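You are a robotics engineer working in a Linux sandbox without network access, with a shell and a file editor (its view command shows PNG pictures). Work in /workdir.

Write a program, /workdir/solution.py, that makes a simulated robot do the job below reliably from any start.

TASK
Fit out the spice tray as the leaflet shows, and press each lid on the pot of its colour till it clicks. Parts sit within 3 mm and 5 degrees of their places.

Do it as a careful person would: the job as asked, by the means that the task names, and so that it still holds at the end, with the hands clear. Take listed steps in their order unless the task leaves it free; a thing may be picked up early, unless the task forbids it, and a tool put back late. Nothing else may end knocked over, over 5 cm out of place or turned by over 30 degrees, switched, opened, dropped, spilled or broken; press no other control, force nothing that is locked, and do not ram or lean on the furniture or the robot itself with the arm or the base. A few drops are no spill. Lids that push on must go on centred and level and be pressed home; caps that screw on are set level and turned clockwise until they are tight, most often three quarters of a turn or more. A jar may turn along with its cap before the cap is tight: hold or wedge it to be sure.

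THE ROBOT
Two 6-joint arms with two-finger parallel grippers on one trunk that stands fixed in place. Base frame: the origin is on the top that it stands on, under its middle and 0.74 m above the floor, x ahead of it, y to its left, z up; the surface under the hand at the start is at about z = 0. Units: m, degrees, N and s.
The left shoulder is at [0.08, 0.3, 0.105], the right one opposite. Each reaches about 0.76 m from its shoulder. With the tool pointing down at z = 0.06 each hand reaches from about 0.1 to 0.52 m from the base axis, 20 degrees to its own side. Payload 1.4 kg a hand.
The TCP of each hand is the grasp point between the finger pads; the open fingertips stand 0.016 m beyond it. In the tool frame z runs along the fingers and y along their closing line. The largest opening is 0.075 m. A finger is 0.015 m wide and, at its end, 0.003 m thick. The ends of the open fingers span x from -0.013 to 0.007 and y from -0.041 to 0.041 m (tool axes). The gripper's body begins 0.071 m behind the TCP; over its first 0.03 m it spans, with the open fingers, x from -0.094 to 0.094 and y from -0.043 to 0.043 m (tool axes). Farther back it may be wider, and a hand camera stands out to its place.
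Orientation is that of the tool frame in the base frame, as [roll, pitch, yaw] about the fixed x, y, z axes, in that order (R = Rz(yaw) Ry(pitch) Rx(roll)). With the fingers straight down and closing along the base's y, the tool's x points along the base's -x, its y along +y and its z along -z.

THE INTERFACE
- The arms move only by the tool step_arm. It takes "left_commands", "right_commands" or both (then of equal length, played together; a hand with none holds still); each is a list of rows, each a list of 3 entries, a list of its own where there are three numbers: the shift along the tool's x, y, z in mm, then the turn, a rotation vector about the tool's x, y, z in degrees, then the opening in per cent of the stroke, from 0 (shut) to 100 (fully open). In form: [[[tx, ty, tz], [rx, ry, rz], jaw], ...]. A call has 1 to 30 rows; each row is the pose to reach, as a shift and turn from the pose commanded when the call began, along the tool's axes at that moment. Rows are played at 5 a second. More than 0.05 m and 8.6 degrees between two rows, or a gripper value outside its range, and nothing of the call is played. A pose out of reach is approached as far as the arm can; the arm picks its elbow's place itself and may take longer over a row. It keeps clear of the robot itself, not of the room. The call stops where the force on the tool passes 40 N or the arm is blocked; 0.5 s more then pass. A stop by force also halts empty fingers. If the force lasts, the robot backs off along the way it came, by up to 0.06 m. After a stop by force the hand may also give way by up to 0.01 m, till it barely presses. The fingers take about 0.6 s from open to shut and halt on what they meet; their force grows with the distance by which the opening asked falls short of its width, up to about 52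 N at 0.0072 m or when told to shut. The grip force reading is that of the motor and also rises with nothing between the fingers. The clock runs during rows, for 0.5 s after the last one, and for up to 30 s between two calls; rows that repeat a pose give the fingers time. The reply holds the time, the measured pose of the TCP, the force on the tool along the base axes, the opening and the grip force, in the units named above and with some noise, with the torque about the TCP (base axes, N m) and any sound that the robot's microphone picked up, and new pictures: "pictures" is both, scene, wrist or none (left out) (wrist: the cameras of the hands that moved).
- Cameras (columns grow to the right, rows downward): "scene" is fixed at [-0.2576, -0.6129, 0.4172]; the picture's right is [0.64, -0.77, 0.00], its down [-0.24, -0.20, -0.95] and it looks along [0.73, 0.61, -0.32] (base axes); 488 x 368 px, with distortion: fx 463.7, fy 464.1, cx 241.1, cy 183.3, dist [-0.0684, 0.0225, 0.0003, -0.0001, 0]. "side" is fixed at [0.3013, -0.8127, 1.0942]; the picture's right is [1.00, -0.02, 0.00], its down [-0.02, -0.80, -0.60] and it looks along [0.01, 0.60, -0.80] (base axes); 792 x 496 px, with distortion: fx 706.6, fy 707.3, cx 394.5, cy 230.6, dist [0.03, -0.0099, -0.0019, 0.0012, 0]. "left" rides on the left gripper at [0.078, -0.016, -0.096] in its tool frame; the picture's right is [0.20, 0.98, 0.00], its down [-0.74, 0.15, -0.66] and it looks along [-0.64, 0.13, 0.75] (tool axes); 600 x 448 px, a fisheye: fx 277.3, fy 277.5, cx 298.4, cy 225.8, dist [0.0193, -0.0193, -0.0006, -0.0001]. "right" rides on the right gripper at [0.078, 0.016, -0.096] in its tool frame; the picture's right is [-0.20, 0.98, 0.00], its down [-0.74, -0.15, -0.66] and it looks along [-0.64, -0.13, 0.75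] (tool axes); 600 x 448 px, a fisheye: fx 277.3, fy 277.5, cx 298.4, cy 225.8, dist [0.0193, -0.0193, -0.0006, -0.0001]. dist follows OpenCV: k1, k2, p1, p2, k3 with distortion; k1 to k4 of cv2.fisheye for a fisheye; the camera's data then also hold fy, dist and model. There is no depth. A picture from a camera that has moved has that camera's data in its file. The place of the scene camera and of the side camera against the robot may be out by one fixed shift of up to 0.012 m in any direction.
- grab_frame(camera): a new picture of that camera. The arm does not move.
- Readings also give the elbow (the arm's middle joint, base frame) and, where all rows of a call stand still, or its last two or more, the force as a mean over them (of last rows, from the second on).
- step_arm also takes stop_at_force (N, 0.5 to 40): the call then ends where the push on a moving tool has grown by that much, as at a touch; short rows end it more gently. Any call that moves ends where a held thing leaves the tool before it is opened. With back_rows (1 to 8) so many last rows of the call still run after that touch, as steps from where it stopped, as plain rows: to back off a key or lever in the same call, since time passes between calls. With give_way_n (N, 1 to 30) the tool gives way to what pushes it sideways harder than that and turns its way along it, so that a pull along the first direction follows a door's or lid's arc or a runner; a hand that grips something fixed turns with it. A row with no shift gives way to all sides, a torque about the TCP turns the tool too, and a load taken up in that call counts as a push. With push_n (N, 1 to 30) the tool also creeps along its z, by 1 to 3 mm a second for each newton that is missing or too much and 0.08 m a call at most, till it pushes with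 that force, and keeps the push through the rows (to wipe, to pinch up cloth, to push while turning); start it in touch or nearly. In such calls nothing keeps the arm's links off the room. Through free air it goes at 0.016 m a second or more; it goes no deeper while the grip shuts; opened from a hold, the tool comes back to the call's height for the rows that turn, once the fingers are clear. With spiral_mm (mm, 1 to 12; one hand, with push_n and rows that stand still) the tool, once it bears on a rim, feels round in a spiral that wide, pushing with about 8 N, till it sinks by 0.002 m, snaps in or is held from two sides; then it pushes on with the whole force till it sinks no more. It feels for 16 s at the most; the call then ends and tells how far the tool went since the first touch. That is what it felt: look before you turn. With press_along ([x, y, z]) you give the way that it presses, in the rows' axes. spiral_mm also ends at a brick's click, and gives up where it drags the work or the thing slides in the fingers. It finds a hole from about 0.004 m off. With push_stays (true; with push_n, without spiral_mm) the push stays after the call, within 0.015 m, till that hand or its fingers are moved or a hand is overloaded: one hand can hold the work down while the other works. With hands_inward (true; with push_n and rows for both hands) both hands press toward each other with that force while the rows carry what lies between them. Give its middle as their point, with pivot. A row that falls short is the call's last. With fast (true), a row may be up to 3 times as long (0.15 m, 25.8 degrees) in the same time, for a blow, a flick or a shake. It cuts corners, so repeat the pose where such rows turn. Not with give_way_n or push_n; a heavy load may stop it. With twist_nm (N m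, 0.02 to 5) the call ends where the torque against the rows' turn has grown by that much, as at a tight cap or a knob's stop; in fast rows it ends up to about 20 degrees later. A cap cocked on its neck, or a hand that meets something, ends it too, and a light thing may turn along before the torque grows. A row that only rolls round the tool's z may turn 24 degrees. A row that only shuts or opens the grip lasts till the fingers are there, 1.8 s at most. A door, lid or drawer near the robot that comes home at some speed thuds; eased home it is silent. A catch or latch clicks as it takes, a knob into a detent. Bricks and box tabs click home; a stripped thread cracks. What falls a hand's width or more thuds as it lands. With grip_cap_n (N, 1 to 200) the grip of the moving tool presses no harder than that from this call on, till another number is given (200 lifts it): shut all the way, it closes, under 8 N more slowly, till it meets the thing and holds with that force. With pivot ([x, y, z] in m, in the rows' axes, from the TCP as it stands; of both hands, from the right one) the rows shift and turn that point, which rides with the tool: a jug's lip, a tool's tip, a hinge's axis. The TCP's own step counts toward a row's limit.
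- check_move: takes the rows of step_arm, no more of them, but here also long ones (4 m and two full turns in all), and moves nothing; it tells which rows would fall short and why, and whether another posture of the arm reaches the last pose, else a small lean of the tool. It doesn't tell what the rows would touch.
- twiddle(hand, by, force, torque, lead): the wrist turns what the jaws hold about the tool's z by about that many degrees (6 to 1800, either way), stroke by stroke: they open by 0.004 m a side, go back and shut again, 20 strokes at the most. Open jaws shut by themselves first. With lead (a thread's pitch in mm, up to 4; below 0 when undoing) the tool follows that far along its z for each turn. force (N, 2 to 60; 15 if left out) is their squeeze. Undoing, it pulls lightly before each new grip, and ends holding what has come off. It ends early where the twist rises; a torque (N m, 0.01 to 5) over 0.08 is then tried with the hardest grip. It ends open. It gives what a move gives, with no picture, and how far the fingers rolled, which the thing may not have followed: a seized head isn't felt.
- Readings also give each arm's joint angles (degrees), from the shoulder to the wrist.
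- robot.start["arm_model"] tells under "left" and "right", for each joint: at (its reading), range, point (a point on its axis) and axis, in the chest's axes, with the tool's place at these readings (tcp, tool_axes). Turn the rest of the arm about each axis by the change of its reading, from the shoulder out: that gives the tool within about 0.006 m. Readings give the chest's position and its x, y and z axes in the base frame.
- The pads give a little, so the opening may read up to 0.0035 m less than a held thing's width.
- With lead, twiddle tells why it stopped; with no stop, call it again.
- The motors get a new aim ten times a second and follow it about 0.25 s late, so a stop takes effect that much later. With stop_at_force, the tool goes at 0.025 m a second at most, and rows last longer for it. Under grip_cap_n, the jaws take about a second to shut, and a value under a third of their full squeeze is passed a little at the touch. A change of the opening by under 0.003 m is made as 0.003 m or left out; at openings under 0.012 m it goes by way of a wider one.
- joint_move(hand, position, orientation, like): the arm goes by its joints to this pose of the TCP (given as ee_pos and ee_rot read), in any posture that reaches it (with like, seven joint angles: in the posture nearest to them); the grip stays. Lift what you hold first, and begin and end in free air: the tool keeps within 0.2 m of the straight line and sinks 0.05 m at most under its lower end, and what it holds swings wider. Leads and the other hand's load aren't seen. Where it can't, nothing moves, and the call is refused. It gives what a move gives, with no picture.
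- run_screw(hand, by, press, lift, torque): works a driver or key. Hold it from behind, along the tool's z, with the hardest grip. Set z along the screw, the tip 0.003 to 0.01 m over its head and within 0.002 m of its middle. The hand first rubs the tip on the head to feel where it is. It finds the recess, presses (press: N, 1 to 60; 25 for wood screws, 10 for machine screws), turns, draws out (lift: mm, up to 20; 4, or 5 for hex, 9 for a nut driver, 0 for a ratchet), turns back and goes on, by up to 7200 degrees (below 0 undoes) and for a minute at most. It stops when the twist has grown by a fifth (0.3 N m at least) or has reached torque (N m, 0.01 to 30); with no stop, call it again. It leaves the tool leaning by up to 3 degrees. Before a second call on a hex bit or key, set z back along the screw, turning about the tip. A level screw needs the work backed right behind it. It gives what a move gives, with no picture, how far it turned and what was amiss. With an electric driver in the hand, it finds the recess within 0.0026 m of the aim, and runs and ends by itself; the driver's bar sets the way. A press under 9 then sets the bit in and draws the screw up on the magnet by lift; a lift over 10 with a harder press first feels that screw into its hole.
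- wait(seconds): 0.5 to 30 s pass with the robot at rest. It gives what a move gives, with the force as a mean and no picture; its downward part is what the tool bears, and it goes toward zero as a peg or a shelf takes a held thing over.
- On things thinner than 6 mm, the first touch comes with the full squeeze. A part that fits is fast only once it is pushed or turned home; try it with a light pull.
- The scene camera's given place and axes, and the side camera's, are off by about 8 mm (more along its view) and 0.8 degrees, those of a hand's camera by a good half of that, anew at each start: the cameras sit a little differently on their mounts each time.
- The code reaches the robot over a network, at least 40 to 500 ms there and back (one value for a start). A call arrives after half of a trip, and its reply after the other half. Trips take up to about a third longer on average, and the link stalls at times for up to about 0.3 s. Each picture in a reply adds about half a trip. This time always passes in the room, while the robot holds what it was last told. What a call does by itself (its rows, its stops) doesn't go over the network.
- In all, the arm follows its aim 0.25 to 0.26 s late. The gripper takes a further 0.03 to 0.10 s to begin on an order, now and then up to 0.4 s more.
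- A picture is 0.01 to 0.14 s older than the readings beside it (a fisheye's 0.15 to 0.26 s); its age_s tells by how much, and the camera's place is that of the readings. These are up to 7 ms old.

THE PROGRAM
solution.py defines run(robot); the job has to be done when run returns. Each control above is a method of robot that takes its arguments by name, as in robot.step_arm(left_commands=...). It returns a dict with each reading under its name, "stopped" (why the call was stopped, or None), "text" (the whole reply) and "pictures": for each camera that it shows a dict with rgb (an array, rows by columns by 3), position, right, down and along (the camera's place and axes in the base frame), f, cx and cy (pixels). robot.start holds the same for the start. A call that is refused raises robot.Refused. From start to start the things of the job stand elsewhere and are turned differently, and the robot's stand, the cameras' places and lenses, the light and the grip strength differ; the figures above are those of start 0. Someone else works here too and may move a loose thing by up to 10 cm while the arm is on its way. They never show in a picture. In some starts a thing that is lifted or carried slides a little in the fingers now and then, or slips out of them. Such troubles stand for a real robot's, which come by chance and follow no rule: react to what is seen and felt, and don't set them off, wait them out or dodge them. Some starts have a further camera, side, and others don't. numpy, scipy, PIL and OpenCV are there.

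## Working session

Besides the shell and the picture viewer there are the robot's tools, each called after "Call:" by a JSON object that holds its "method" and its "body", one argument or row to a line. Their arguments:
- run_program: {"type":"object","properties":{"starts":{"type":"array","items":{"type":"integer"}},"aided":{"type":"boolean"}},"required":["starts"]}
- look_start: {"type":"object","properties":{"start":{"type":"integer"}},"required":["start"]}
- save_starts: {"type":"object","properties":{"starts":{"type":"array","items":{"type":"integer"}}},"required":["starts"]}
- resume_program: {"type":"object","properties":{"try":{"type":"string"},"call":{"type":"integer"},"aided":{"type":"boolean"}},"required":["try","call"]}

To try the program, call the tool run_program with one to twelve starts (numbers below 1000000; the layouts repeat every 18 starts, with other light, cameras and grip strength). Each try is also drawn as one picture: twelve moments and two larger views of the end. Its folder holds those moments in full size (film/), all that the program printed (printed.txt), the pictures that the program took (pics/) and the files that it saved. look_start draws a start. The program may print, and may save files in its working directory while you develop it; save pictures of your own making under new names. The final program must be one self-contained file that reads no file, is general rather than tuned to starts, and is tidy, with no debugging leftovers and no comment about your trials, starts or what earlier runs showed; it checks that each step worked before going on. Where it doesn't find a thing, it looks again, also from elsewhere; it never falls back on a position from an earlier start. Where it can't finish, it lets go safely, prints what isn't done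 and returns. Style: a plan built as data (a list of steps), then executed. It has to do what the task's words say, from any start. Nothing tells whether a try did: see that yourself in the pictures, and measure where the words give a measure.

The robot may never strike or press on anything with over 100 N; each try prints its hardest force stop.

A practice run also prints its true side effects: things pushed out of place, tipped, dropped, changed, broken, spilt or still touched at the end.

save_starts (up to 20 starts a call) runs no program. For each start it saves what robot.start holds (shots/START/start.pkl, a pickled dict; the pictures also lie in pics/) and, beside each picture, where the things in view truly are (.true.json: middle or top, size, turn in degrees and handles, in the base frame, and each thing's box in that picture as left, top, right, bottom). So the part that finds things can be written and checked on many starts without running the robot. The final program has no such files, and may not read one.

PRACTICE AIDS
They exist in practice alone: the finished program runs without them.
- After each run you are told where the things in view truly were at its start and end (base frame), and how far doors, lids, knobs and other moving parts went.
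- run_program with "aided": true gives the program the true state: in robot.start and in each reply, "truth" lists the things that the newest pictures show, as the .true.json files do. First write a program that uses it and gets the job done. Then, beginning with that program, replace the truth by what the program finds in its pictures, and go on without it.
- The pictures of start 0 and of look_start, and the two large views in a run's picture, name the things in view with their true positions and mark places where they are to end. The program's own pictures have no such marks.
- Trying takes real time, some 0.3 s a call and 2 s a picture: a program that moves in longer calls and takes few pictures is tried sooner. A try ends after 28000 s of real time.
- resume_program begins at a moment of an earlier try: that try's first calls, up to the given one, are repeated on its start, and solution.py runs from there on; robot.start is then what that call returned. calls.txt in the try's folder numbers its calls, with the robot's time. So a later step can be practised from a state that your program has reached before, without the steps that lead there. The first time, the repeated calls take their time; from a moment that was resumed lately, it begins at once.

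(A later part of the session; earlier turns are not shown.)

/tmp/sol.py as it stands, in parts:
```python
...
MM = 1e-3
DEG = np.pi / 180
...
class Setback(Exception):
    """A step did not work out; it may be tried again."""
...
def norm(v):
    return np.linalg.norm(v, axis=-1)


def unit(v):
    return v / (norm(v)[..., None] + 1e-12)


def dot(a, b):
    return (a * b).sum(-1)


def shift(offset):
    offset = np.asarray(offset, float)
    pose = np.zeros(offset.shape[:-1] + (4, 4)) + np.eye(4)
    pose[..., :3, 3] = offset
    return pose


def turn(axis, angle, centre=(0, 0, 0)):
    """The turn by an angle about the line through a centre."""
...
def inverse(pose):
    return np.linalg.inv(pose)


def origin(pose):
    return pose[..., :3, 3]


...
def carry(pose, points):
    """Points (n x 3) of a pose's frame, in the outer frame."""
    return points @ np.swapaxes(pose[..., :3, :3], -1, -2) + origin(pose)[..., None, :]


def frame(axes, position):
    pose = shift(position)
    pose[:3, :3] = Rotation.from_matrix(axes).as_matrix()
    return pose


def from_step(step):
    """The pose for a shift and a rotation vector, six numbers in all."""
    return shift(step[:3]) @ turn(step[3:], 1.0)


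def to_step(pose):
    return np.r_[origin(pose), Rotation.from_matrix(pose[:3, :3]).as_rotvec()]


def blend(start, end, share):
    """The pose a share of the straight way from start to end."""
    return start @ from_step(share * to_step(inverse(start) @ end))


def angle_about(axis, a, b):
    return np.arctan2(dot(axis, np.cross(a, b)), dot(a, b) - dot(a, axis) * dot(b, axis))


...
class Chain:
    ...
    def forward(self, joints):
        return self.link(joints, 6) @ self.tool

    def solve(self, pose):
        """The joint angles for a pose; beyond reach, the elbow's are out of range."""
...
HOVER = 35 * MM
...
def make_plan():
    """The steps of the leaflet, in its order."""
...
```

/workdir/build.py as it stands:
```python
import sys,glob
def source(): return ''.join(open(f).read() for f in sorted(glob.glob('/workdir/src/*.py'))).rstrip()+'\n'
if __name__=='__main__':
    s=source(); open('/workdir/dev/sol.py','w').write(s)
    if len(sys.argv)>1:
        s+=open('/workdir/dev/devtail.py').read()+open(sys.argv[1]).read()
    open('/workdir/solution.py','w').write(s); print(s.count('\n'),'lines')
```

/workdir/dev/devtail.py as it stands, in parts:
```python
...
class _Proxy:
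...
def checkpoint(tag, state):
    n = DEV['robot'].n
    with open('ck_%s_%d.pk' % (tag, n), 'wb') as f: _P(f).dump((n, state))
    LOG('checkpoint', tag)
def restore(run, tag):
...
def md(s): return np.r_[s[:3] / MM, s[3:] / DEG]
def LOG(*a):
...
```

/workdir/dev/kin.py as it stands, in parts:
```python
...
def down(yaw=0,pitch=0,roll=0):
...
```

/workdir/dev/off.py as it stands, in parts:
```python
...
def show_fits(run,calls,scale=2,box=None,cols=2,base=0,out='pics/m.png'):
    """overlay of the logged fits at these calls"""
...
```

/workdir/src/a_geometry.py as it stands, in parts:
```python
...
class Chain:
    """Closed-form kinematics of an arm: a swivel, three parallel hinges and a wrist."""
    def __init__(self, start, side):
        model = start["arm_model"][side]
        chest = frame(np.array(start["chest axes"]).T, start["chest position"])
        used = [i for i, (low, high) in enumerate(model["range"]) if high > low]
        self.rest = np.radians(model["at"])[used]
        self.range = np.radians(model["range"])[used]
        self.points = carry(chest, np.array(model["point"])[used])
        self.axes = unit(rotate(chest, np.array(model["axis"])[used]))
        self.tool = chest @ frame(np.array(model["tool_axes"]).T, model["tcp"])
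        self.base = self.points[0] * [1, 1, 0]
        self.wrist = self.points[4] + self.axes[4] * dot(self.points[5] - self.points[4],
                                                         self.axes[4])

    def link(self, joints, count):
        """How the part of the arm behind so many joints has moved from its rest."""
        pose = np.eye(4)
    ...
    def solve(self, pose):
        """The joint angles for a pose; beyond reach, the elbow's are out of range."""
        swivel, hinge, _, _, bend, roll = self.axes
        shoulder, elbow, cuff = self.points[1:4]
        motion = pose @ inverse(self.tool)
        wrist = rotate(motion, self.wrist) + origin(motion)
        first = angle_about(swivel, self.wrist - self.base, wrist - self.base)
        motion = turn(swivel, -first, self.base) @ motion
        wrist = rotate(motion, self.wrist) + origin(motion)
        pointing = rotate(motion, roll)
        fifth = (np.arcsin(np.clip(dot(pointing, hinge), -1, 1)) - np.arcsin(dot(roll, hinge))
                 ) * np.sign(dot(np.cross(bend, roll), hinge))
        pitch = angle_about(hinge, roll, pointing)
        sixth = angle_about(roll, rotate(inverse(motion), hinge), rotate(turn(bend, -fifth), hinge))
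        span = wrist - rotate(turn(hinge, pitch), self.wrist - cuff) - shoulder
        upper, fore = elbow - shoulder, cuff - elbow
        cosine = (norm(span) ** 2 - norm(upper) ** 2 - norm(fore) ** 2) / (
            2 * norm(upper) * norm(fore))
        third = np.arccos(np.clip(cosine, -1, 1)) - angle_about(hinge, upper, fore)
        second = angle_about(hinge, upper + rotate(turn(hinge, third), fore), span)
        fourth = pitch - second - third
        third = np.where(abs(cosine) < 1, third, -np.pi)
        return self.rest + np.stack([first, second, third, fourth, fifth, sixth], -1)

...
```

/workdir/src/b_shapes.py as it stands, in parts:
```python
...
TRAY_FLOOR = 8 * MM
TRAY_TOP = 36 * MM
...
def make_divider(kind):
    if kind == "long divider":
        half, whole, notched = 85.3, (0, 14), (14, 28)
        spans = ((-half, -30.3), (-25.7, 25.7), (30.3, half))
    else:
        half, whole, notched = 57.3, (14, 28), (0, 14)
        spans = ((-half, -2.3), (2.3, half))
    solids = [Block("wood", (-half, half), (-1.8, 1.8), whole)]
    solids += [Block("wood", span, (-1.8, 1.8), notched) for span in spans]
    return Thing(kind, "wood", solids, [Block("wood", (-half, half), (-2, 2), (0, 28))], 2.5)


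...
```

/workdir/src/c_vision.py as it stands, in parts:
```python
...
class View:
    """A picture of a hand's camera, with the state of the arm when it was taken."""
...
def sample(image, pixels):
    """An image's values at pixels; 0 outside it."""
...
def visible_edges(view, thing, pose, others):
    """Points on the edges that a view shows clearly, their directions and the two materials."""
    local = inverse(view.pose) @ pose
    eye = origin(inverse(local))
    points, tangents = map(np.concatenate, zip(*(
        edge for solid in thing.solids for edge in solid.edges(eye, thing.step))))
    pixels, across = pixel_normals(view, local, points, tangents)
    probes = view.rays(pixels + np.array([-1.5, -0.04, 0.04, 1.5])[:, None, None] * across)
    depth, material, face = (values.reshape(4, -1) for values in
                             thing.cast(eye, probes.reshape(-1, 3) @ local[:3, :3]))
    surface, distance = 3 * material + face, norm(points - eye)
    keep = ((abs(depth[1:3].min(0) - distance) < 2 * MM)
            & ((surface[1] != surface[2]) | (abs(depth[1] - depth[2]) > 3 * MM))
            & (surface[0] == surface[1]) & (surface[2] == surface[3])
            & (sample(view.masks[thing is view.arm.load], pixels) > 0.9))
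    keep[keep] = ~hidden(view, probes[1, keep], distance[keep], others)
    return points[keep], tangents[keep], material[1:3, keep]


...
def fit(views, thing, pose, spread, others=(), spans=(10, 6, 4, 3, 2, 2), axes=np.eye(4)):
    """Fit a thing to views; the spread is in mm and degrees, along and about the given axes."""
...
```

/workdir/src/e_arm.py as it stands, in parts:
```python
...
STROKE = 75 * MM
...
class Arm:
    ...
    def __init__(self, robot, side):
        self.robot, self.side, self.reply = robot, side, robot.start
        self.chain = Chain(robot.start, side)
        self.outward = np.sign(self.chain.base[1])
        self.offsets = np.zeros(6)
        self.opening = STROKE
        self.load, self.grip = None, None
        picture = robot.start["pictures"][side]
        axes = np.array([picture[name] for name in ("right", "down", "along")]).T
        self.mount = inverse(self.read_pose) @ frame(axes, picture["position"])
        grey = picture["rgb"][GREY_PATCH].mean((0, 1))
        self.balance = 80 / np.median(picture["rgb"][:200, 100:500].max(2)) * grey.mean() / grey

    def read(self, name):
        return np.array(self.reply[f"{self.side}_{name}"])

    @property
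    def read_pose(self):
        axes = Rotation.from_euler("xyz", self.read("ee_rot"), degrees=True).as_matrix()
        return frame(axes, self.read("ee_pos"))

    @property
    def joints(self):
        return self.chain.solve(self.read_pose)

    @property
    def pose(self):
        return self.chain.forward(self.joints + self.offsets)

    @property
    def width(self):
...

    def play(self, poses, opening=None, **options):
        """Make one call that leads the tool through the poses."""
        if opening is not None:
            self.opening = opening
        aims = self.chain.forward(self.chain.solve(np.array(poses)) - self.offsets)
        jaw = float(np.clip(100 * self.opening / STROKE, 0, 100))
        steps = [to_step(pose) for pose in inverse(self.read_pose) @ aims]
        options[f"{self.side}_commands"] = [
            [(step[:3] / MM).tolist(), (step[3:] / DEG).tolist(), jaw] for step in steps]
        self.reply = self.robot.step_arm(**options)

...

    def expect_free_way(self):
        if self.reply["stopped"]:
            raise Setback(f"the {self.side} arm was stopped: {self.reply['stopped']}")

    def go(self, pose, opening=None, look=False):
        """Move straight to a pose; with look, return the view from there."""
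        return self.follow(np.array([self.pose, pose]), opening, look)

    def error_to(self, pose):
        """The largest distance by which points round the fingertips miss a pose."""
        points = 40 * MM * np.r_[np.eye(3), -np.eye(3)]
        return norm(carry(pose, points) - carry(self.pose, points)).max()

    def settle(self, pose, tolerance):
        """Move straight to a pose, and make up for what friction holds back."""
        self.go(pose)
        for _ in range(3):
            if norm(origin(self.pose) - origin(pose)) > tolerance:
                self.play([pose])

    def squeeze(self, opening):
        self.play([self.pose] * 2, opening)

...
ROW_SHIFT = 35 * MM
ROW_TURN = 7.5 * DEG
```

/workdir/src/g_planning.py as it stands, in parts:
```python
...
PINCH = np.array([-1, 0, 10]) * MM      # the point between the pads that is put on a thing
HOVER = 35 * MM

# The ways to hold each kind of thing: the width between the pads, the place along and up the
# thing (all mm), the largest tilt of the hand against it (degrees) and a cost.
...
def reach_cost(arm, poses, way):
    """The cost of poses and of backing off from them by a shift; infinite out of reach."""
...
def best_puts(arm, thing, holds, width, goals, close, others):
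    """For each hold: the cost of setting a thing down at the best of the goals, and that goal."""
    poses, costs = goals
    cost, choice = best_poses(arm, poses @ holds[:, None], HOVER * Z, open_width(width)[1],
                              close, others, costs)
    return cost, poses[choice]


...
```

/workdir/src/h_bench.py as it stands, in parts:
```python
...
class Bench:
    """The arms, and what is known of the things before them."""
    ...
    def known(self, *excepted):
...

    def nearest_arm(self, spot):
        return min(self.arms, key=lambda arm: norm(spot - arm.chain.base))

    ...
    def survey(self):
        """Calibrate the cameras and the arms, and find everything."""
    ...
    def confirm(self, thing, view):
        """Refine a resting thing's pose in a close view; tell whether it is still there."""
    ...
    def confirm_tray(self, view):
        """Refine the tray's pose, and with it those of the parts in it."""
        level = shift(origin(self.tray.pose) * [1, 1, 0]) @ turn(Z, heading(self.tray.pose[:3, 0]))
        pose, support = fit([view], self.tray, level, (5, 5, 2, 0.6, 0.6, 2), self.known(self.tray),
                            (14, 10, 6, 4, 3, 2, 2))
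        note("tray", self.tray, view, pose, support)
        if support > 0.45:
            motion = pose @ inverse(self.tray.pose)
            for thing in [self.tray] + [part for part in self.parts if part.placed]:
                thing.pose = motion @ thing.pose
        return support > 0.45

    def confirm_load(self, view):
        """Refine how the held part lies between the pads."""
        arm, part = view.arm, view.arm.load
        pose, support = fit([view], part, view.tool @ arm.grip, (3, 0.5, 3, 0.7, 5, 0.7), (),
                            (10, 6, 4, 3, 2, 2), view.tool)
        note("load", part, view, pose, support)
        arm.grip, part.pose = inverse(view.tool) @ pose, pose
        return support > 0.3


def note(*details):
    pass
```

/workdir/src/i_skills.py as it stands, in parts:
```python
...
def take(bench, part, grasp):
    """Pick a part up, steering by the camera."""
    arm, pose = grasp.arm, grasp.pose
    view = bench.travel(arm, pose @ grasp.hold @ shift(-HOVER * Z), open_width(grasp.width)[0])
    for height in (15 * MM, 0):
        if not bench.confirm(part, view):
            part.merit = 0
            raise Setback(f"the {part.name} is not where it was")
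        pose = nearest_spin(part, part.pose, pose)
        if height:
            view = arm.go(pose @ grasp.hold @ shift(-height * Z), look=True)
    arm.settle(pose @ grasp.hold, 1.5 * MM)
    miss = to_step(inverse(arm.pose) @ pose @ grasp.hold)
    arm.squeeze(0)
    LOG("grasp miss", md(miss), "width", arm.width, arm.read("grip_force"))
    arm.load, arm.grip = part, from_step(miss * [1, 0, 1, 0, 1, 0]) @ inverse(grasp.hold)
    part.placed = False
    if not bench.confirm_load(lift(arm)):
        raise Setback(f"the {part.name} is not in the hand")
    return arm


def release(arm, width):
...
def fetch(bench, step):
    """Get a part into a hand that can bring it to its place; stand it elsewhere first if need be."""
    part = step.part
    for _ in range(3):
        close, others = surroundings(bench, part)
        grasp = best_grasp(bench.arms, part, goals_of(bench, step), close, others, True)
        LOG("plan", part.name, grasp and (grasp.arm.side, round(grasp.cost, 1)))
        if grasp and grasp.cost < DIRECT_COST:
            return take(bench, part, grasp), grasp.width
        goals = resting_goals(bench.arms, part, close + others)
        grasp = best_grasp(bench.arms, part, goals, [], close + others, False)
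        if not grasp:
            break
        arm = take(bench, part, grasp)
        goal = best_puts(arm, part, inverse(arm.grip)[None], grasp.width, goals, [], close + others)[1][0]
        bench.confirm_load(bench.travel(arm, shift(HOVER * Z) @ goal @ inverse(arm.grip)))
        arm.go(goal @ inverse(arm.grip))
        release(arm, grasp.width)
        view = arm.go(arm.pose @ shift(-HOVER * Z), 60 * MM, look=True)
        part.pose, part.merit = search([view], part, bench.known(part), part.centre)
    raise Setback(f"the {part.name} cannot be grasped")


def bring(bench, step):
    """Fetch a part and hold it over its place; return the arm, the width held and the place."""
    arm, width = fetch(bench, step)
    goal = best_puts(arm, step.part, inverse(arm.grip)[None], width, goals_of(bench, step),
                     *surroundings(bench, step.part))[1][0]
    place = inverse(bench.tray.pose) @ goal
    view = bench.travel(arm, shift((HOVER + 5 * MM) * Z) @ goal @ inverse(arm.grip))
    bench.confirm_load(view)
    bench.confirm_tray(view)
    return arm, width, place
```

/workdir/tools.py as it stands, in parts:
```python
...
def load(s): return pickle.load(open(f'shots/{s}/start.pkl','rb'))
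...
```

```bash
cd /workdir
python - <<'EOF'
p='src/b_shapes.py'; s=open(p).read()
s=s.replace("half, whole, notched = 85.3,","half, whole, notched = 85.5,").replace("half, whole, notched = 57.3,","half, whole, notched = 57.5,").replace("(-1.8, 1.8)","(-2, 2)")
open(p,'w').write(s)
p='src/c_vision.py'; s=open(p).read()
s=s.replace('''            & (sample(view.masks[thing is view.arm.load], pixels) > 0.9))
''','''            & (sample(view.masks[thing is view.arm.load], pixels) > 0.9))
    if thing.colour == "wood":
        keep &= material[1] != material[2]      # a divider's edges are rounded: only its outline is sharp
''')
open(p,'w').write(s)
p='src/e_arm.py'; s=open(p).read()
a=s.index('    def play(self'); b=s.index('    def expect_free_way')
s=s[:a]+'''    def play(self, poses, opening=None, gain=1.0, **options):
        """Make one call that leads the tool through the poses.

        The gain is the share of the present miss that is made up for.  It is 0 while the hand
        bears on something: the soft arm then presses as a spring that is drawn to the poses.
        """
        if opening is not None:
            self.opening = opening
        aims = self.chain.forward(self.chain.solve(np.array(poses)) - self.offsets)
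        jaw = float(np.clip(100 * self.opening / STROKE, 0, 100))
        steps = [to_step(pose) for pose in inverse(blend(self.aim, self.read_pose, gain)) @ aims]
        options[f"{self.side}_commands"] = [
            [(step[:3] / MM).tolist(), (step[3:] / DEG).tolist(), jaw] for step in steps]
        self.reply = self.robot.step_arm(**options)
        self.aim = self.read_pose if self.reply["stopped"] else aims[-1]

    def follow(self, route, opening=None, look=False, gain=1.0, pace=1.0):
        """Follow a close-set row of poses; with look, return the view from the last."""
        steps = np.array([to_step(step) for step in inverse(route[:-1]) @ route[1:]])
        rows = np.r_[0, np.cumsum(np.maximum(norm(steps[:, :3]) / ROW_SHIFT,
                                             norm(steps[:, 3:]) / ROW_TURN))] / pace
        marks = np.linspace(0, rows[-1], int(rows[-1]) + 2)[1:]
        poses = [blend(route[int(i)], route[min(int(i) + 1, len(steps))], i % 1)
                 for i in np.interp(marks, rows, np.arange(len(route)))]
        while len(poses) > 28:
            self.play(poses[:26], opening, gain)
            self.expect_free_way()
            poses, gain = poses[26:], 0
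        options = {"pictures": "wrist"} if look else {}
        self.play(poses + poses[-1:] * (2 if look else 1), opening, gain, **options)
        self.expect_free_way()
        return View(self, self.reply["pictures"][self.side]) if look else None

'''+s[b:]
a=s.index('    def go(self'); b=s.index('    def error_to')
s=s[:a]+'''    def go(self, *poses, opening=None, look=False, gain=1.0, pace=1.0):
        """Move straight from pose to pose."""
        start = self.chain.forward(self.chain.solve(blend(self.aim, self.read_pose, gain)) + self.offsets)
        return self.follow(np.array([start, *poses]), opening, look, gain, pace)

'''+s[b:]
s=s.replace('''        self.load, self.grip = None, None
''','''        self.aim = self.read_pose
        self.load, self.grip = None, None
''')
s=s.replace('''                self.play([pose])
''','''                self.play([pose], gain=0.7)
''')
s=s.replace('''        self.play([self.pose] * 2, opening)''','''        self.play([self.target] * 2, opening, gain=0)''')
s=s.replace('''    @property
    def width(self):''','''    @property
    def target(self):
        """The pose to which the tool is drawn."""
        return self.chain.forward(self.chain.solve(self.aim) + self.offsets)

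    @property
    def width(self):''')
s=s.replace('''        start = self.chain.forward(self.chain.solve(blend(self.aim, self.read_pose, gain)) + self.offsets)
        return self.follow(np.array([start, *poses]), opening, look, gain, pace)''','''        route = np.array([blend(self.target, self.pose, gain), *poses])
        return self.follow(route, opening, look, gain, pace)''')
open(p,'w').write(s)
p='src/h_bench.py'; s=open(p).read()
a=s.index('    def confirm_load'); b=s.index('def note')
s=s[:a]+'''    def confirm_load(self, view):
        """Refine how the held part lies between the pads."""
        arm, part = view.arm, view.arm.load
        pose, support = fit([view], part, view.tool @ between_pads(part, arm.grip),
                            (3, 0.15, 3, 0.1, 5, 0.1), self.contents(part), (10, 6, 4, 3, 2, 2), view.tool)
        note("load", part, view, pose, support)
        arm.grip, part.pose = inverse(view.tool) @ pose, pose
        return support > 0.3


def between_pads(part, grip):
    """A part's pose in the tool's frame, centred and squared as the flat pads hold it."""
    up = unit(grip[:3, 2] * [1, 0, 1])
    across = Y * np.sign(grip[1, 1]) if not part.round else unit(grip[:3, 1] - up * dot(up, grip[:3, 1]))
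    axes = np.stack([np.cross(across, up), across, up], -1)
    middle = origin(grip @ shift(part.middle)) * [1, 0, 1]
    return frame(axes, middle) @ shift(-part.middle)


'''+s[b:]
s=s.replace('''    def nearest_arm''','''    def contents(self, *excepted):
        """The tray and the parts in it."""
        return [thing for thing in self.known(*excepted) if thing is self.tray or thing.placed]

    def nearest_arm''')
s=s.replace('''            for thing in [self.tray] + [part for part in self.parts if part.placed]:''','''            for thing in self.contents():''')
s=s.replace('''        level = shift(origin(self.tray.pose)''','''        if view.arm.load:
            view.arm.load.pose = view.tool @ view.arm.grip
        level = shift(origin(self.tray.pose)''')
open(p,'w').write(s)
p='src/i_skills.py'; s=open(p).read()
s=s.replace('''    miss = to_step(inverse(arm.pose) @ pose @ grasp.hold)
''','''    grip = between_pads(part, inverse(arm.pose) @ pose)
''').replace('''LOG("grasp miss", md(miss), "width"''','''LOG("grasp miss", md(to_step(grip @ grasp.hold)), "width"''').replace("part, from_step(miss * [1, 0, 1, 0, 1, 0]) @ inverse(grasp.hold)","part, grip")
s=s.replace("arm.go(arm.pose @ shift(-HOVER * Z), 60 * MM, look=True)","arm.go(arm.pose @ shift(-HOVER * Z), opening=60 * MM, look=True)")
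s=s.replace('''    bench.confirm_load(view)
    bench.confirm_tray(view)
    return arm, width, place
''','''    measure(bench, view, place)
    return arm, width, place


def measure(bench, view, place):
    """The pose of the held part against its place, from one view of both."""
    if not bench.confirm_tray(view):
        raise Setback("the tray is not where it was")
    if not bench.confirm_load(view):
        raise Setback(f"the {view.arm.load.name} has slipped")
    miss = inverse(bench.tray.pose @ place) @ view.arm.load.pose
    LOG("measure", md(to_step(miss)), "F", view.arm.read("contact_force"))
    return miss


# ---------------------------------------------------------------- dividers

CREEP = 0.03
RIM = TRAY_TOP - TRAY_FLOOR


def slot(bench, step, arm, width, place):
    """Slide a divider's far end into its groove, swing the near end into its own, push it down."""
    part = step.part
    half = part.corners[:, 0].max()
    ends = np.array([-half * X, half * X])

    def slanted(ahead, far, near, sway=0.0, swing=0.0):
        """The tool's pose with the lower corners so far over the rim (all in mm)."""
        corner = shift(half * X + RIM * Z + np.array([ahead, sway, far]) * MM)
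        angles = np.arcsin(np.array([-swing, near - far]) * MM / (2 * half))
        return (goal @ corner @ turn(Z, angles[0]) @ turn(Y, angles[1]) @ shift(-half * X)
                @ inverse(grip))

    def corners(view):
        result = (carry(measure(bench, view, place), ends) - ends - RIM * Z) / MM
        LOG("CORNERS near", result[0], "far", result[1])
        return result

    goal, grip = bench.tray.pose @ place, arm.grip
    corners(arm.go(slanted(-9, 4, 26), slanted(-9, -6, 16), look=True, pace=0.3))
    goal, grip = bench.tray.pose @ place, arm.grip
    near, far = corners(arm.go(slanted(2, -6, 16), look=True, gain=0.7, pace=2 * CREEP))
    for reach in (10, 10, 16, 16):
        if far[0] > -2.5:
            break
        sway = -np.sign(far[1]) * reach
        near, far = corners(arm.go(slanted(2, -6, 16, sway), slanted(2, -6, 16), look=True, gain=0, pace=CREEP))
    near, far = corners(arm.go(slanted(5, -6, 3), look=True, gain=0, pace=0.3))
    near, far = corners(arm.go(slanted(4, -8, -7), look=True, gain=0, pace=2 * CREEP))
    for reach in (10, 10, 16, 16):
        if near[2] < -2.5:
            break
        swing = -np.sign(near[1]) * reach
        near, far = corners(arm.go(slanted(4, -8, -7, 0, swing), slanted(4, -8, -7), look=True, gain=0, pace=CREEP))
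    near, far = corners(arm.go(slanted(0, -14, -14), look=True, gain=0, pace=0.1))
    near, far = corners(arm.go(slanted(0, -30, -30), look=True, gain=0, pace=0.1))
    near, far = corners(arm.go(slanted(0, -45, -45), look=True, gain=0, pace=0.1))
    arm.go(slanted(0, -30, -30), gain=0)
    release(arm, width)
    part.pose, part.placed = bench.tray.pose @ place, True
    view = arm.go(slanted(0, 15, 15), look=True, gain=0)
    bench.confirm_tray(view)
    bench.confirm(part, view)
    LOG("SEATED", md(to_step(inverse(bench.tray.pose @ place) @ part.pose)))
''')
open(p,'w').write(s)
EOF
cat > dev/x_a.py <<'EOF'
def run(robot):
    robot=_Proxy(robot); plan=make_plan(); bench=Bench(robot,[s.part for s in plan])
    bench.survey()
    LOG(*['%s %.2f'%(p.name,p.merit) for p in bench.parts])
    for k in range(3):
        checkpoint('s%d'%k,(bench,plan))
        arm,width,place=bring(bench,plan[k])
        checkpoint('h%d'%k,(bench,plan,arm,width,place))
        slot(bench,plan[k],arm,width,place)
    checkpoint('s3',(bench,plan))
EOF
python build.py dev/x_a.py
```

```text
1531 lines
```

Call:
{"method": "run_program", "body": {
  "starts": [0]
}}

```text
start 0: the program crashed; ended at 104 s after 42 calls; force stops 0; side effects: spice short0 is still touched; picture: runs/017_start0/film.png
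truly, at the start (base frame, m): spice tray middle [0.348, -0.04, 0.018], turned -90.0 degrees; long divider middle [0.446, 0.205, 0.032], turned -90.0 degrees; short divider middle [0.403, 0.205, 0.032], turned -90.0 degrees; short divider middle [0.489, 0.205, 0.032], turned -90.0 degrees; red spice pot middle [0.332, -0.187, 0.039], turned 176.0 degrees; yellow spice pot middle [0.489, -0.358, 0.039], turned 177.0 degrees; green spice pot middle [0.235, -0.241, 0.021], turned 114.0 degrees; blue spice pot middle [0.347, -0.399, 0.039], turned 8.0 degrees; orange spice pot middle [0.3, -0.338, 0.039], turned 162.0 degrees; black spice pot middle [0.373, -0.248, 0.039], turned -83.0 degrees; red pot lid middle [0.348, 0.091, 0.03], turned 81.0 degrees; yellow pot lid middle [0.231, 0.095, 0.03], turned 169.0 degrees; green pot lid middle [0.465, 0.056, 0.012], turned -142.0 degrees; blue pot lid middle [0.369, 0.311, 0.03], turned -132.0 degrees; orange pot lid middle [0.27, 0.297, 0.03], turned -104.0 degrees; black pot lid middle [0.236, 0.217, 0.03], turned 63.0 degrees
truly, at the end (base frame, m): spice tray middle [0.348, -0.04, 0.018], turned -90.0 degrees; long divider middle [0.348, -0.04, 0.022], turned -90.0 degrees; short divider middle [0.35, -0.07, 0.065], turned 0.0 degrees; short divider middle [0.489, 0.205, 0.032], turned -90.0 degrees; red spice pot middle [0.332, -0.187, 0.039], turned 176.0 degrees; yellow spice pot middle [0.489, -0.358, 0.039], turned 177.0 degrees; green spice pot middle [0.235, -0.241, 0.021], turned 114.0 degrees; blue spice pot middle [0.347, -0.399, 0.039], turned 8.0 degrees; orange spice pot middle [0.3, -0.338, 0.039], turned 162.0 degrees; black spice pot middle [0.373, -0.248, 0.039], turned -83.0 degrees; red pot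 lid middle [0.348, 0.091, 0.03], turned 81.0 degrees; yellow pot lid middle [0.231, 0.095, 0.03], turned 169.0 degrees; green pot lid middle [0.465, 0.056, 0.012], turned -142.0 degrees; blue pot lid middle [0.369, 0.311, 0.03], turned -132.0 degrees; orange pot lid middle [0.27, 0.297, 0.03], turned -104.0 degrees; black pot lid middle [0.236, 0.217, 0.03], turned 63.0 degrees
Traceback (most recent call last):
  File "solution.py", line 1530, in run
    slot(bench,plan[k],arm,width,place)
    ~~~~^^^^^^^^^^^^^^^^^^^^^^^^^^^^^^^
  File "solution.py", line 1422, in slot
    corners(arm.go(slanted(-9, 4, 26), slanted(-9, -6, 16), look=True, pace=0.3))
            ~~~~~~^^^^^^^^^^^^^^^^^^^^^^^^^^^^^^^^^^^^^^^^^^^^^^^^^^^^^^^^^^^^^^
  File "solution.py", line 907, in go
    return self.follow(route, opening, look, gain, pace)
           ~~~~~~~~~~~^^^^^^^^^^^^^^^^^^^^^^^^^^^^^^^^^^
  File "solution.py", line 896, in follow
    self.play(poses + poses[-1:] * (2 if look else 1), opening, gain, **options)
    ~~~~~~~~~^^^^^^^^^^^^^^^^^^^^^^^^^^^^^^^^^^^^^^^^^^^^^^^^^^^^^^^^^^^^^^^^^^^
  File "solution.py", line 880, in play
    self.reply = self.robot.step_arm(**options)
                 ~~~~~~~~~~~~~~~~~~~^^^^^^^^^^^
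  File "solution.py", line 1480, in call
    r = getattr(s._r, name)(**kw); s.n += 1; s.last = r
Refused: row 5 steps farther than a row can; nothing moved
```

```bash
cd /workdir && grep -v "tray tray\|load\|measure" runs/017_start0/dev.txt
```

```text
[16 t46] long divider 0.57 short divider 0.67 short divider 0.47 green pot 0.52 yellow pot 0.56 red pot 0.42 black pot 0.56 orange pot 0.65 blue pot 0.63 green lid 0.40 yellow lid 0.65 red lid 0.62 black lid 0.50 orange lid 0.60 blue lid 0.58
[16 t46] checkpoint s0
[16 t46] plan long divider ('left', np.float64(0.8))
[17 t63] confirm long divider l moved [-1.6  1.  -0.1  0.  -0.  -0.2] z 19.0 tilt 0.9 [0.88 0.49]
[18 t64] confirm long divider l moved [-0.3 -0.7 -0.4  0.2 -0.3 -0.2] z 18.6 tilt 0.5 [0.88 0.53]
[23 t69] grasp miss [ 0.36  0.   -0.38  0.    0.12  0.  ] width 0.003 53.1
[25 t74] checkpoint h0
[26 t76] CORNERS near [-8.91  1.3  17.11] far [-10.34   1.19  -5.02]
[27 t78] CORNERS near [ 0.38 -0.   14.29] far [-1.24 -0.27 -9.16]
[28 t80] CORNERS near [-0.5  -0.69  1.11] far [ -1.22  -0.13 -14.62]
[29 t82] CORNERS near [-0.81 -0.1  -9.51] far [ -1.02  -0.36 -17.89]
[30 t84] CORNERS near [ -1.18   0.31 -17.64] far [ -1.23  -0.16 -21.9 ]
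[31 t86] CORNERS near [ -0.23   0.23 -26.23] far [ -0.27  -0.32 -29.47]
[32 t88] CORNERS near [  0.39   0.51 -26.65] far [  0.33  -0.23 -31.09]
[35 t92] confirm long divider l moved [-0.4  0.7  0.6 -0.1  1.1 -0.2] z 8.9 tilt 1.1 [0.95 0.53]
[35 t92] SEATED [-0.67 -0.63  0.64 -1.15 -0.13 -0.21]
[35 t92] checkpoint s1
[35 t92] plan short divider ('left', np.float64(1.0))
[36 t95] confirm short divider l moved [-1.8  2.8 -0.1  0.1  0.2 -0.2] z 19.7 tilt 0.7 [0.88 0.39]
[37 t96] confirm short divider l moved [ 0.1 -0.6 -0.2  0.1 -0.3 -0. ] z 19.6 tilt 0.4 [0.88 0.44]
[39 t98] grasp miss [-0.16  0.    0.84  0.    0.17  0.  ] width 0.0032 51.9
[41 t104] checkpoint h1
```

```bash
cd /workdir && grep "^\[2[4-9]\|^\[3[0-2]\|^\[4" runs/017_start0/dev.txt | grep -v CORN; python - <<'EOF'
import sys; sys.path.insert(0,'dev')
from off import *
bench,plan,arm,width,place=restore('017','h1')
print(arm.chain.solve(arm.pose)/DEG, arm.chain.range.T/DEG)
g=bench.tray.pose@place
print(md(to_step(inverse(g)@arm.pose@arm.grip)))
for p in (0,3,6,9,12): print(p,arm.chain.solve(g@shift([0,0,.035])@turn(Y,p*DEG)@inverse(arm.grip))/DEG)
EOF
```

```text
[24 t70] load long divider l moved [ 1.1 -0.1  4.   0.   1.1 -0. ] z 48.6 tilt 1.2 [0.89]
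[25 t74] tray tray l moved [-1.5 -0.2 -0.2 -0.3 -0.2 -0.1] z -0.2 tilt 0.3 [0.83]
[25 t74] load long divider l moved [0.4 0.  0.7 0.  0.9 0. ] z 51.9 tilt 0.7 [0.96]
[25 t74] measure [ 1.89  1.41 44.15  0.21  0.85 -0.09] F [ 2.5 -3.2  1.7]
[25 t74] checkpoint h0
[26 t76] tray tray l moved [-1.   0.2 -0.1  0.2  0.1 -0.2] z -0.3 tilt 0.2 [0.79]
[26 t76] load long divider l moved [-0.   0.   0.4 -0.   0.4  0. ] z 41.7 tilt 7.3 [0.95]
[26 t76] measure [-9.62  1.24 34.04 -0.04  7.43 -0.03] F [ 0.6  0.  -0.1]
[27 t78] tray tray l moved [-0.3 -0.   0.2 -0.  -0.1  0. ] z -0.1 tilt 0.3 [0.82]
[27 t78] load long divider l moved [ 0.2  0.   0.4 -0.   0.3  0. ] z 38.4 tilt 7.8 [0.88]
[27 t78] measure [-0.43 -0.14 30.56 -0.29  7.88 -0.07] F [-0.5  1.4 -1.1]
[28 t80] tray tray l moved [-0.  -0.9  0.2 -0.1  0.2  0.1] z 0.1 tilt 0.2 [0.86]
[28 t80] load long divider l moved [ 0.1 -0.   0.1 -0.   0.2 -0. ] z 29.3 tilt 5.0 [0.84]
[28 t80] measure [-0.86 -0.41 21.24  0.08  5.28  0.18] F [ 1.  -1.1  0.8]
[29 t82] tray tray l moved [ 1.3  0.6 -0.1 -0.  -0.2  0.1] z -0.0 tilt 0.3 [0.84]
[29 t82] load long divider l moved [ 0.4 -0.   0.1 -0.   0.5 -0. ] z 22.3 tilt 2.5 [0.91]
[29 t82] measure [-0.92 -0.23 14.3  -0.    2.81 -0.09] F [ 0.  -0.4 -0.9]
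[30 t84] tray tray l moved [ 0.2  0.3 -0.1  0.1 -0.1  0.1] z -0.2 tilt 0.3 [0.82]
[30 t84] load long divider l moved [-0.2  0.   0.1 -0.  -0.   0. ] z 16.1 tilt 1.3 [0.92]
[30 t84] measure [-1.21  0.07  8.23  0.06  1.43 -0.16] F [ 0.4 -1.2 -0.1]
[31 t86] tray tray l moved [-0.1 -0.2 -0.2 -0.   0.1 -0.1] z -0.4 tilt 0.3 [0.8]
[31 t86] load long divider l moved [-0.6  0.   0.1 -0.   0.   0. ] z 7.8 tilt 0.9 [0.95]
[31 t86] measure [-0.25 -0.04  0.15  0.23  1.09 -0.19] F [ 1.2 -1.6  2.3]
[32 t88] tray tray l moved [ 0.1  0.  -0.2  0.1 -0.1  0.1] z -0.5 tilt 0.3 [0.77]
[32 t88] load long divider l moved [-0.2 -0.  -0.9  0.   0.7 -0. ] z 6.6 tilt 1.5 [0.98]
[32 t88] measure [ 0.36  0.14 -0.87  0.35  1.49 -0.25] F [ 0.6 -1.5  8.3]
[40 t100] load short divider l moved [-2.3 -0.   2.5 -0.  -0.9 -0. ] z 48.5 tilt 1.2 [0.85]
[41 t104] tray tray l moved [ 0.3  0.8  0.2  0.2 -0.1 -0.1] z 0.4 tilt 0.3 [0.87]
[41 t104] load short divider l moved [ 0.7  0.  -0.3  0.  -0.   0. ] z 52.5 tilt 0.6 [0.86]
[41 t104] measure [ 1.55 -1.91 44.03 -0.28 -0.23  0.2 ] F [0.6 0.6 0.2]
[41 t104] checkpoint h1
[52.35 46.58 47.   80.12 97.49 51.83] [[-148.  -88.    2.  -88.    2. -118.]
 [ 173.  118.  175.   88.  178.  118.]]
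[ 1.55 -1.91 44.03 -0.28 -0.23  0.2 ]
0 [52.34 45.79 50.45 77.79 97.45 51.63]
3 [51.32 49.31 44.04 82.46 95.02 50.81]
6 [50.32 53.74 35.91 88.02 92.65 49.94]
9 [49.36 61.03 22.04 96.52 90.35 49.02]
12 [  48.42   65.66 -104.6   102.19   88.11   48.06]
```

```bash
cd /workdir && python - <<'EOF'
import sys; sys.path.insert(0,'dev')
from off import *
bench,plan,arm,width,place=restore('017','h1')
c=arm.chain; s,e,w=c.points[1:4]; print(c.rest[2]/DEG-angle_about(c.axes[1],e-s,w-e)/DEG, norm(e-s),norm(w-e))
EOF
```

```text
13.740333856647943 0.26401784030629444 0.2522627994770533
```

```bash
cd /workdir && python - <<'EOF'
p='src/a_geometry.py'; s=open(p).read()
s=s.replace('''        third = np.where(abs(cosine) < 1, third, -np.pi)
''','')
s=s.replace('''                                                         self.axes[4])
''','''                                                         self.axes[4])
        straight = self.rest[2] - angle_about(self.axes[1], *np.diff(self.points[1:4], axis=0))
        self.range[2, 0] = max(self.range[2, 0], straight + 10 * DEG)
''')
open(p,'w').write(s)
p='src/g_planning.py'; s=open(p).read()
s=s.replace('''    poses, costs = goals
    cost, choice''','''    poses, costs = goals
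    if not thing.round:
        slanted = poses @ shift(HOVER * Z) @ turn(Y, SLANT / thing.radius / 2)
        costs = costs + reach_cost(arm, slanted @ holds[:, None], 0 * Z)
    cost, choice''')
s=s.replace('''HOVER = 35 * MM
''','''HOVER = 35 * MM
SLANT = 22 * MM                         # how much lower a divider's far end goes in than its near end
''')
open(p,'w').write(s)
EOF
cat > dev/x_a.py <<'EOF'
def run(robot):
    robot=_Proxy(robot); bench,plan=restore('017','s1')
    for a in bench.arms: a.chain=Chain(_pickle.load(open('/workdir/shots/0/start.pkl','rb')),a.side)
    for k in range(1,3):
        checkpoint('s%d'%k,(bench,plan))
        arm,width,place=bring(bench,plan[k])
        checkpoint('h%d'%k,(bench,plan,arm,width,place))
        slot(bench,plan[k],arm,width,place)
    checkpoint('s3',(bench,plan))
EOF
python build.py dev/x_a.py
```

```text
1535 lines
```

Call:
{"method": "resume_program", "body": {
  "try": "017_start0",
  "call": 35
}}

```text
start 0: the program crashed; ended at 134 s after 15 calls; force stops 0; side effects: spice short0 is still touched; picture: runs/018_start0/film.png
truly, at the start (base frame, m): spice tray middle [0.348, -0.04, 0.018], turned -90.0 degrees; long divider middle [0.446, 0.205, 0.032], turned -90.0 degrees; short divider middle [0.403, 0.205, 0.032], turned -90.0 degrees; short divider middle [0.489, 0.205, 0.032], turned -90.0 degrees; red spice pot middle [0.332, -0.187, 0.039], turned 176.0 degrees; yellow spice pot middle [0.489, -0.358, 0.039], turned 177.0 degrees; green spice pot middle [0.235, -0.241, 0.021], turned 114.0 degrees; blue spice pot middle [0.347, -0.399, 0.039], turned 8.0 degrees; orange spice pot middle [0.3, -0.338, 0.039], turned 162.0 degrees; black spice pot middle [0.373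, -0.248, 0.039], turned -83.0 degrees; red pot lid middle [0.348, 0.091, 0.03], turned 81.0 degrees; yellow pot lid middle [0.231, 0.095, 0.03], turned 169.0 degrees; green pot lid middle [0.465, 0.056, 0.012], turned -142.0 degrees; blue pot lid middle [0.369, 0.311, 0.03], turned -132.0 degrees; orange pot lid middle [0.27, 0.297, 0.03], turned -104.0 degrees; black pot lid middle [0.236, 0.217, 0.03], turned 63.0 degrees
truly, at the end (base frame, m): spice tray middle [0.35, -0.041, 0.018], turned -89.0 degrees; long divider middle [0.35, -0.04, 0.022], turned -89.0 degrees; short divider middle [0.351, -0.068, 0.027], turned 1.0 degrees; short divider middle [0.489, 0.205, 0.032], turned -90.0 degrees; red spice pot middle [0.332, -0.187, 0.039], turned 176.0 degrees; yellow spice pot middle [0.489, -0.358, 0.039], turned 177.0 degrees; green spice pot middle [0.235, -0.241, 0.021], turned 114.0 degrees; blue spice pot middle [0.347, -0.399, 0.039], turned 8.0 degrees; orange spice pot middle [0.3, -0.338, 0.039], turned 162.0 degrees; black spice pot middle [0.373, -0.248, 0.039], turned -83.0 degrees; red pot lid middle [0.348, 0.091, 0.03], turned 81.0 degrees; yellow pot lid middle [0.231, 0.095, 0.03], turned 169.0 degrees; green pot lid middle [0.465, 0.056, 0.012], turned -142.0 degrees; blue pot lid middle [0.369, 0.311, 0.03], turned -132.0 degrees; orange pot lid middle [0.27, 0.297, 0.03], turned -104.0 degrees; black pot lid middle [0.236, 0.217, 0.03], turned 63.0 degrees
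Traceback (most recent call last):
  File "solution.py", line 1534, in run
    slot(bench,plan[k],arm,width,place)
    ~~~~^^^^^^^^^^^^^^^^^^^^^^^^^^^^^^^
  File "solution.py", line 1443, in slot
    near, far = corners(arm.go(slanted(0, -30, -30), look=True, gain=0, pace=0.1))
                ~~~~~~~^^^^^^^^^^^^^^^^^^^^^^^^^^^^^^^^^^^^^^^^^^^^^^^^^^^^^^^^^^^
  File "solution.py", line 1422, in corners
    result = (carry(measure(bench, view, place), ends) - ends - RIM * Z) / MM
                    ~~~~~~~^^^^^^^^^^^^^^^^^^^^
  File "solution.py", line 1396, in measure
    raise Setback(f"the {view.arm.load.name} has slipped")
<run_path>.Setback: the short divider has slipped
```

```bash
cd /workdir && grep -v "tray tray\|measure" runs/018_start0/dev.txt
```

```text
[35 t92] checkpoint s1
[35 t92] plan short divider ('left', np.float64(2.6))
[36 t95] confirm short divider l moved [-2.   3.6 -0.4 -0.   0.2 -0.1] z 19.4 tilt 0.6 [0.89 0.43]
[37 t96] confirm short divider l moved [-0.2 -1.4 -0.5 -0.1 -0.3 -0.5] z 18.9 tilt 0.5 [0.86 0.49]
[39 t98] grasp miss [-0.35  0.   -0.4   0.    0.    0.  ] width 0.0032 51.4
[40 t100] load short divider l moved [-1.8 -0.1  4.4  0.   1.  -0. ] z 47.3 tilt 1.1 [0.89]
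[41 t104] load short divider l moved [ 1.3  0.1  0.5 -0.   1.7  0. ] z 51.3 tilt 1.5 [0.98]
[41 t104] checkpoint h1
[42 t106] load short divider l moved [ 0.4  0.  -0.2  0.  -0.8  0. ] z 42.6 tilt 9.4 [0.87]
[42 t106] CORNERS near [-7.42 -2.69 15.37] far [-9.01 -2.28 -3.7 ]
[43 t109] load short divider l moved [-0.1  0.   0.1 -0.  -0.3  0. ] z 45.1 tilt 11.5 [0.9]
[43 t109] CORNERS near [-2.81 -0.81 20.56] far [-5.24 -1.76 -2.93]
[44 t114] load short divider l moved [ 0.1 -0.   0.3  0.   0.8 -0. ] z 43.2 tilt 12.2 [0.86]
[44 t114] CORNERS near [ 0.78  1.4  19.35] far [-1.96  0.4  -5.61]
[45 t116] load short divider l moved [ 0.1  0.  -0.5  0.  -0.   0. ] z 32.7 tilt 6.4 [0.9]
[45 t116] CORNERS near [-1.26  2.    2.31] far [ -2.07   0.16 -11.19]
[46 t119] load short divider l moved [-0. -0. -0.  0.  0.  0.] z 34.7 tilt 2.3 [0.91]
[46 t119] CORNERS near [-0.92  1.81  0.17] far [-1.06 -0.29 -5.12]
[48 t130] load short divider l moved [-0.3  0.  -0.5 -0.  -1.3 -0. ] z 28.4 tilt 0.2 [0.93]
[48 t130] CORNERS near [-0.29  0.28 -8.98] far [-0.3  -0.92 -9.52]
[49 t132] load short divider l moved [-0.2 -0.  -0.   0.  -0.   0. ] z 26.9 tilt 1.2 [0.91]
[49 t132] CORNERS near [ -0.07   0.19 -10.73] far [ -0.08  -1.03 -10.06]
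[50 t134] load short divider l moved [ 0.  0.  0. -0. -0.  0.] z 14.1 tilt 1.5 [0.]
```

```bash
cd /workdir && python -c "
import sys; sys.path.insert(0,'dev')
from off import *
show_fits('018',[37,41,43,46,49,50],2.5,(200,70,400,290),3,35)"
```

```text
(no output)
```

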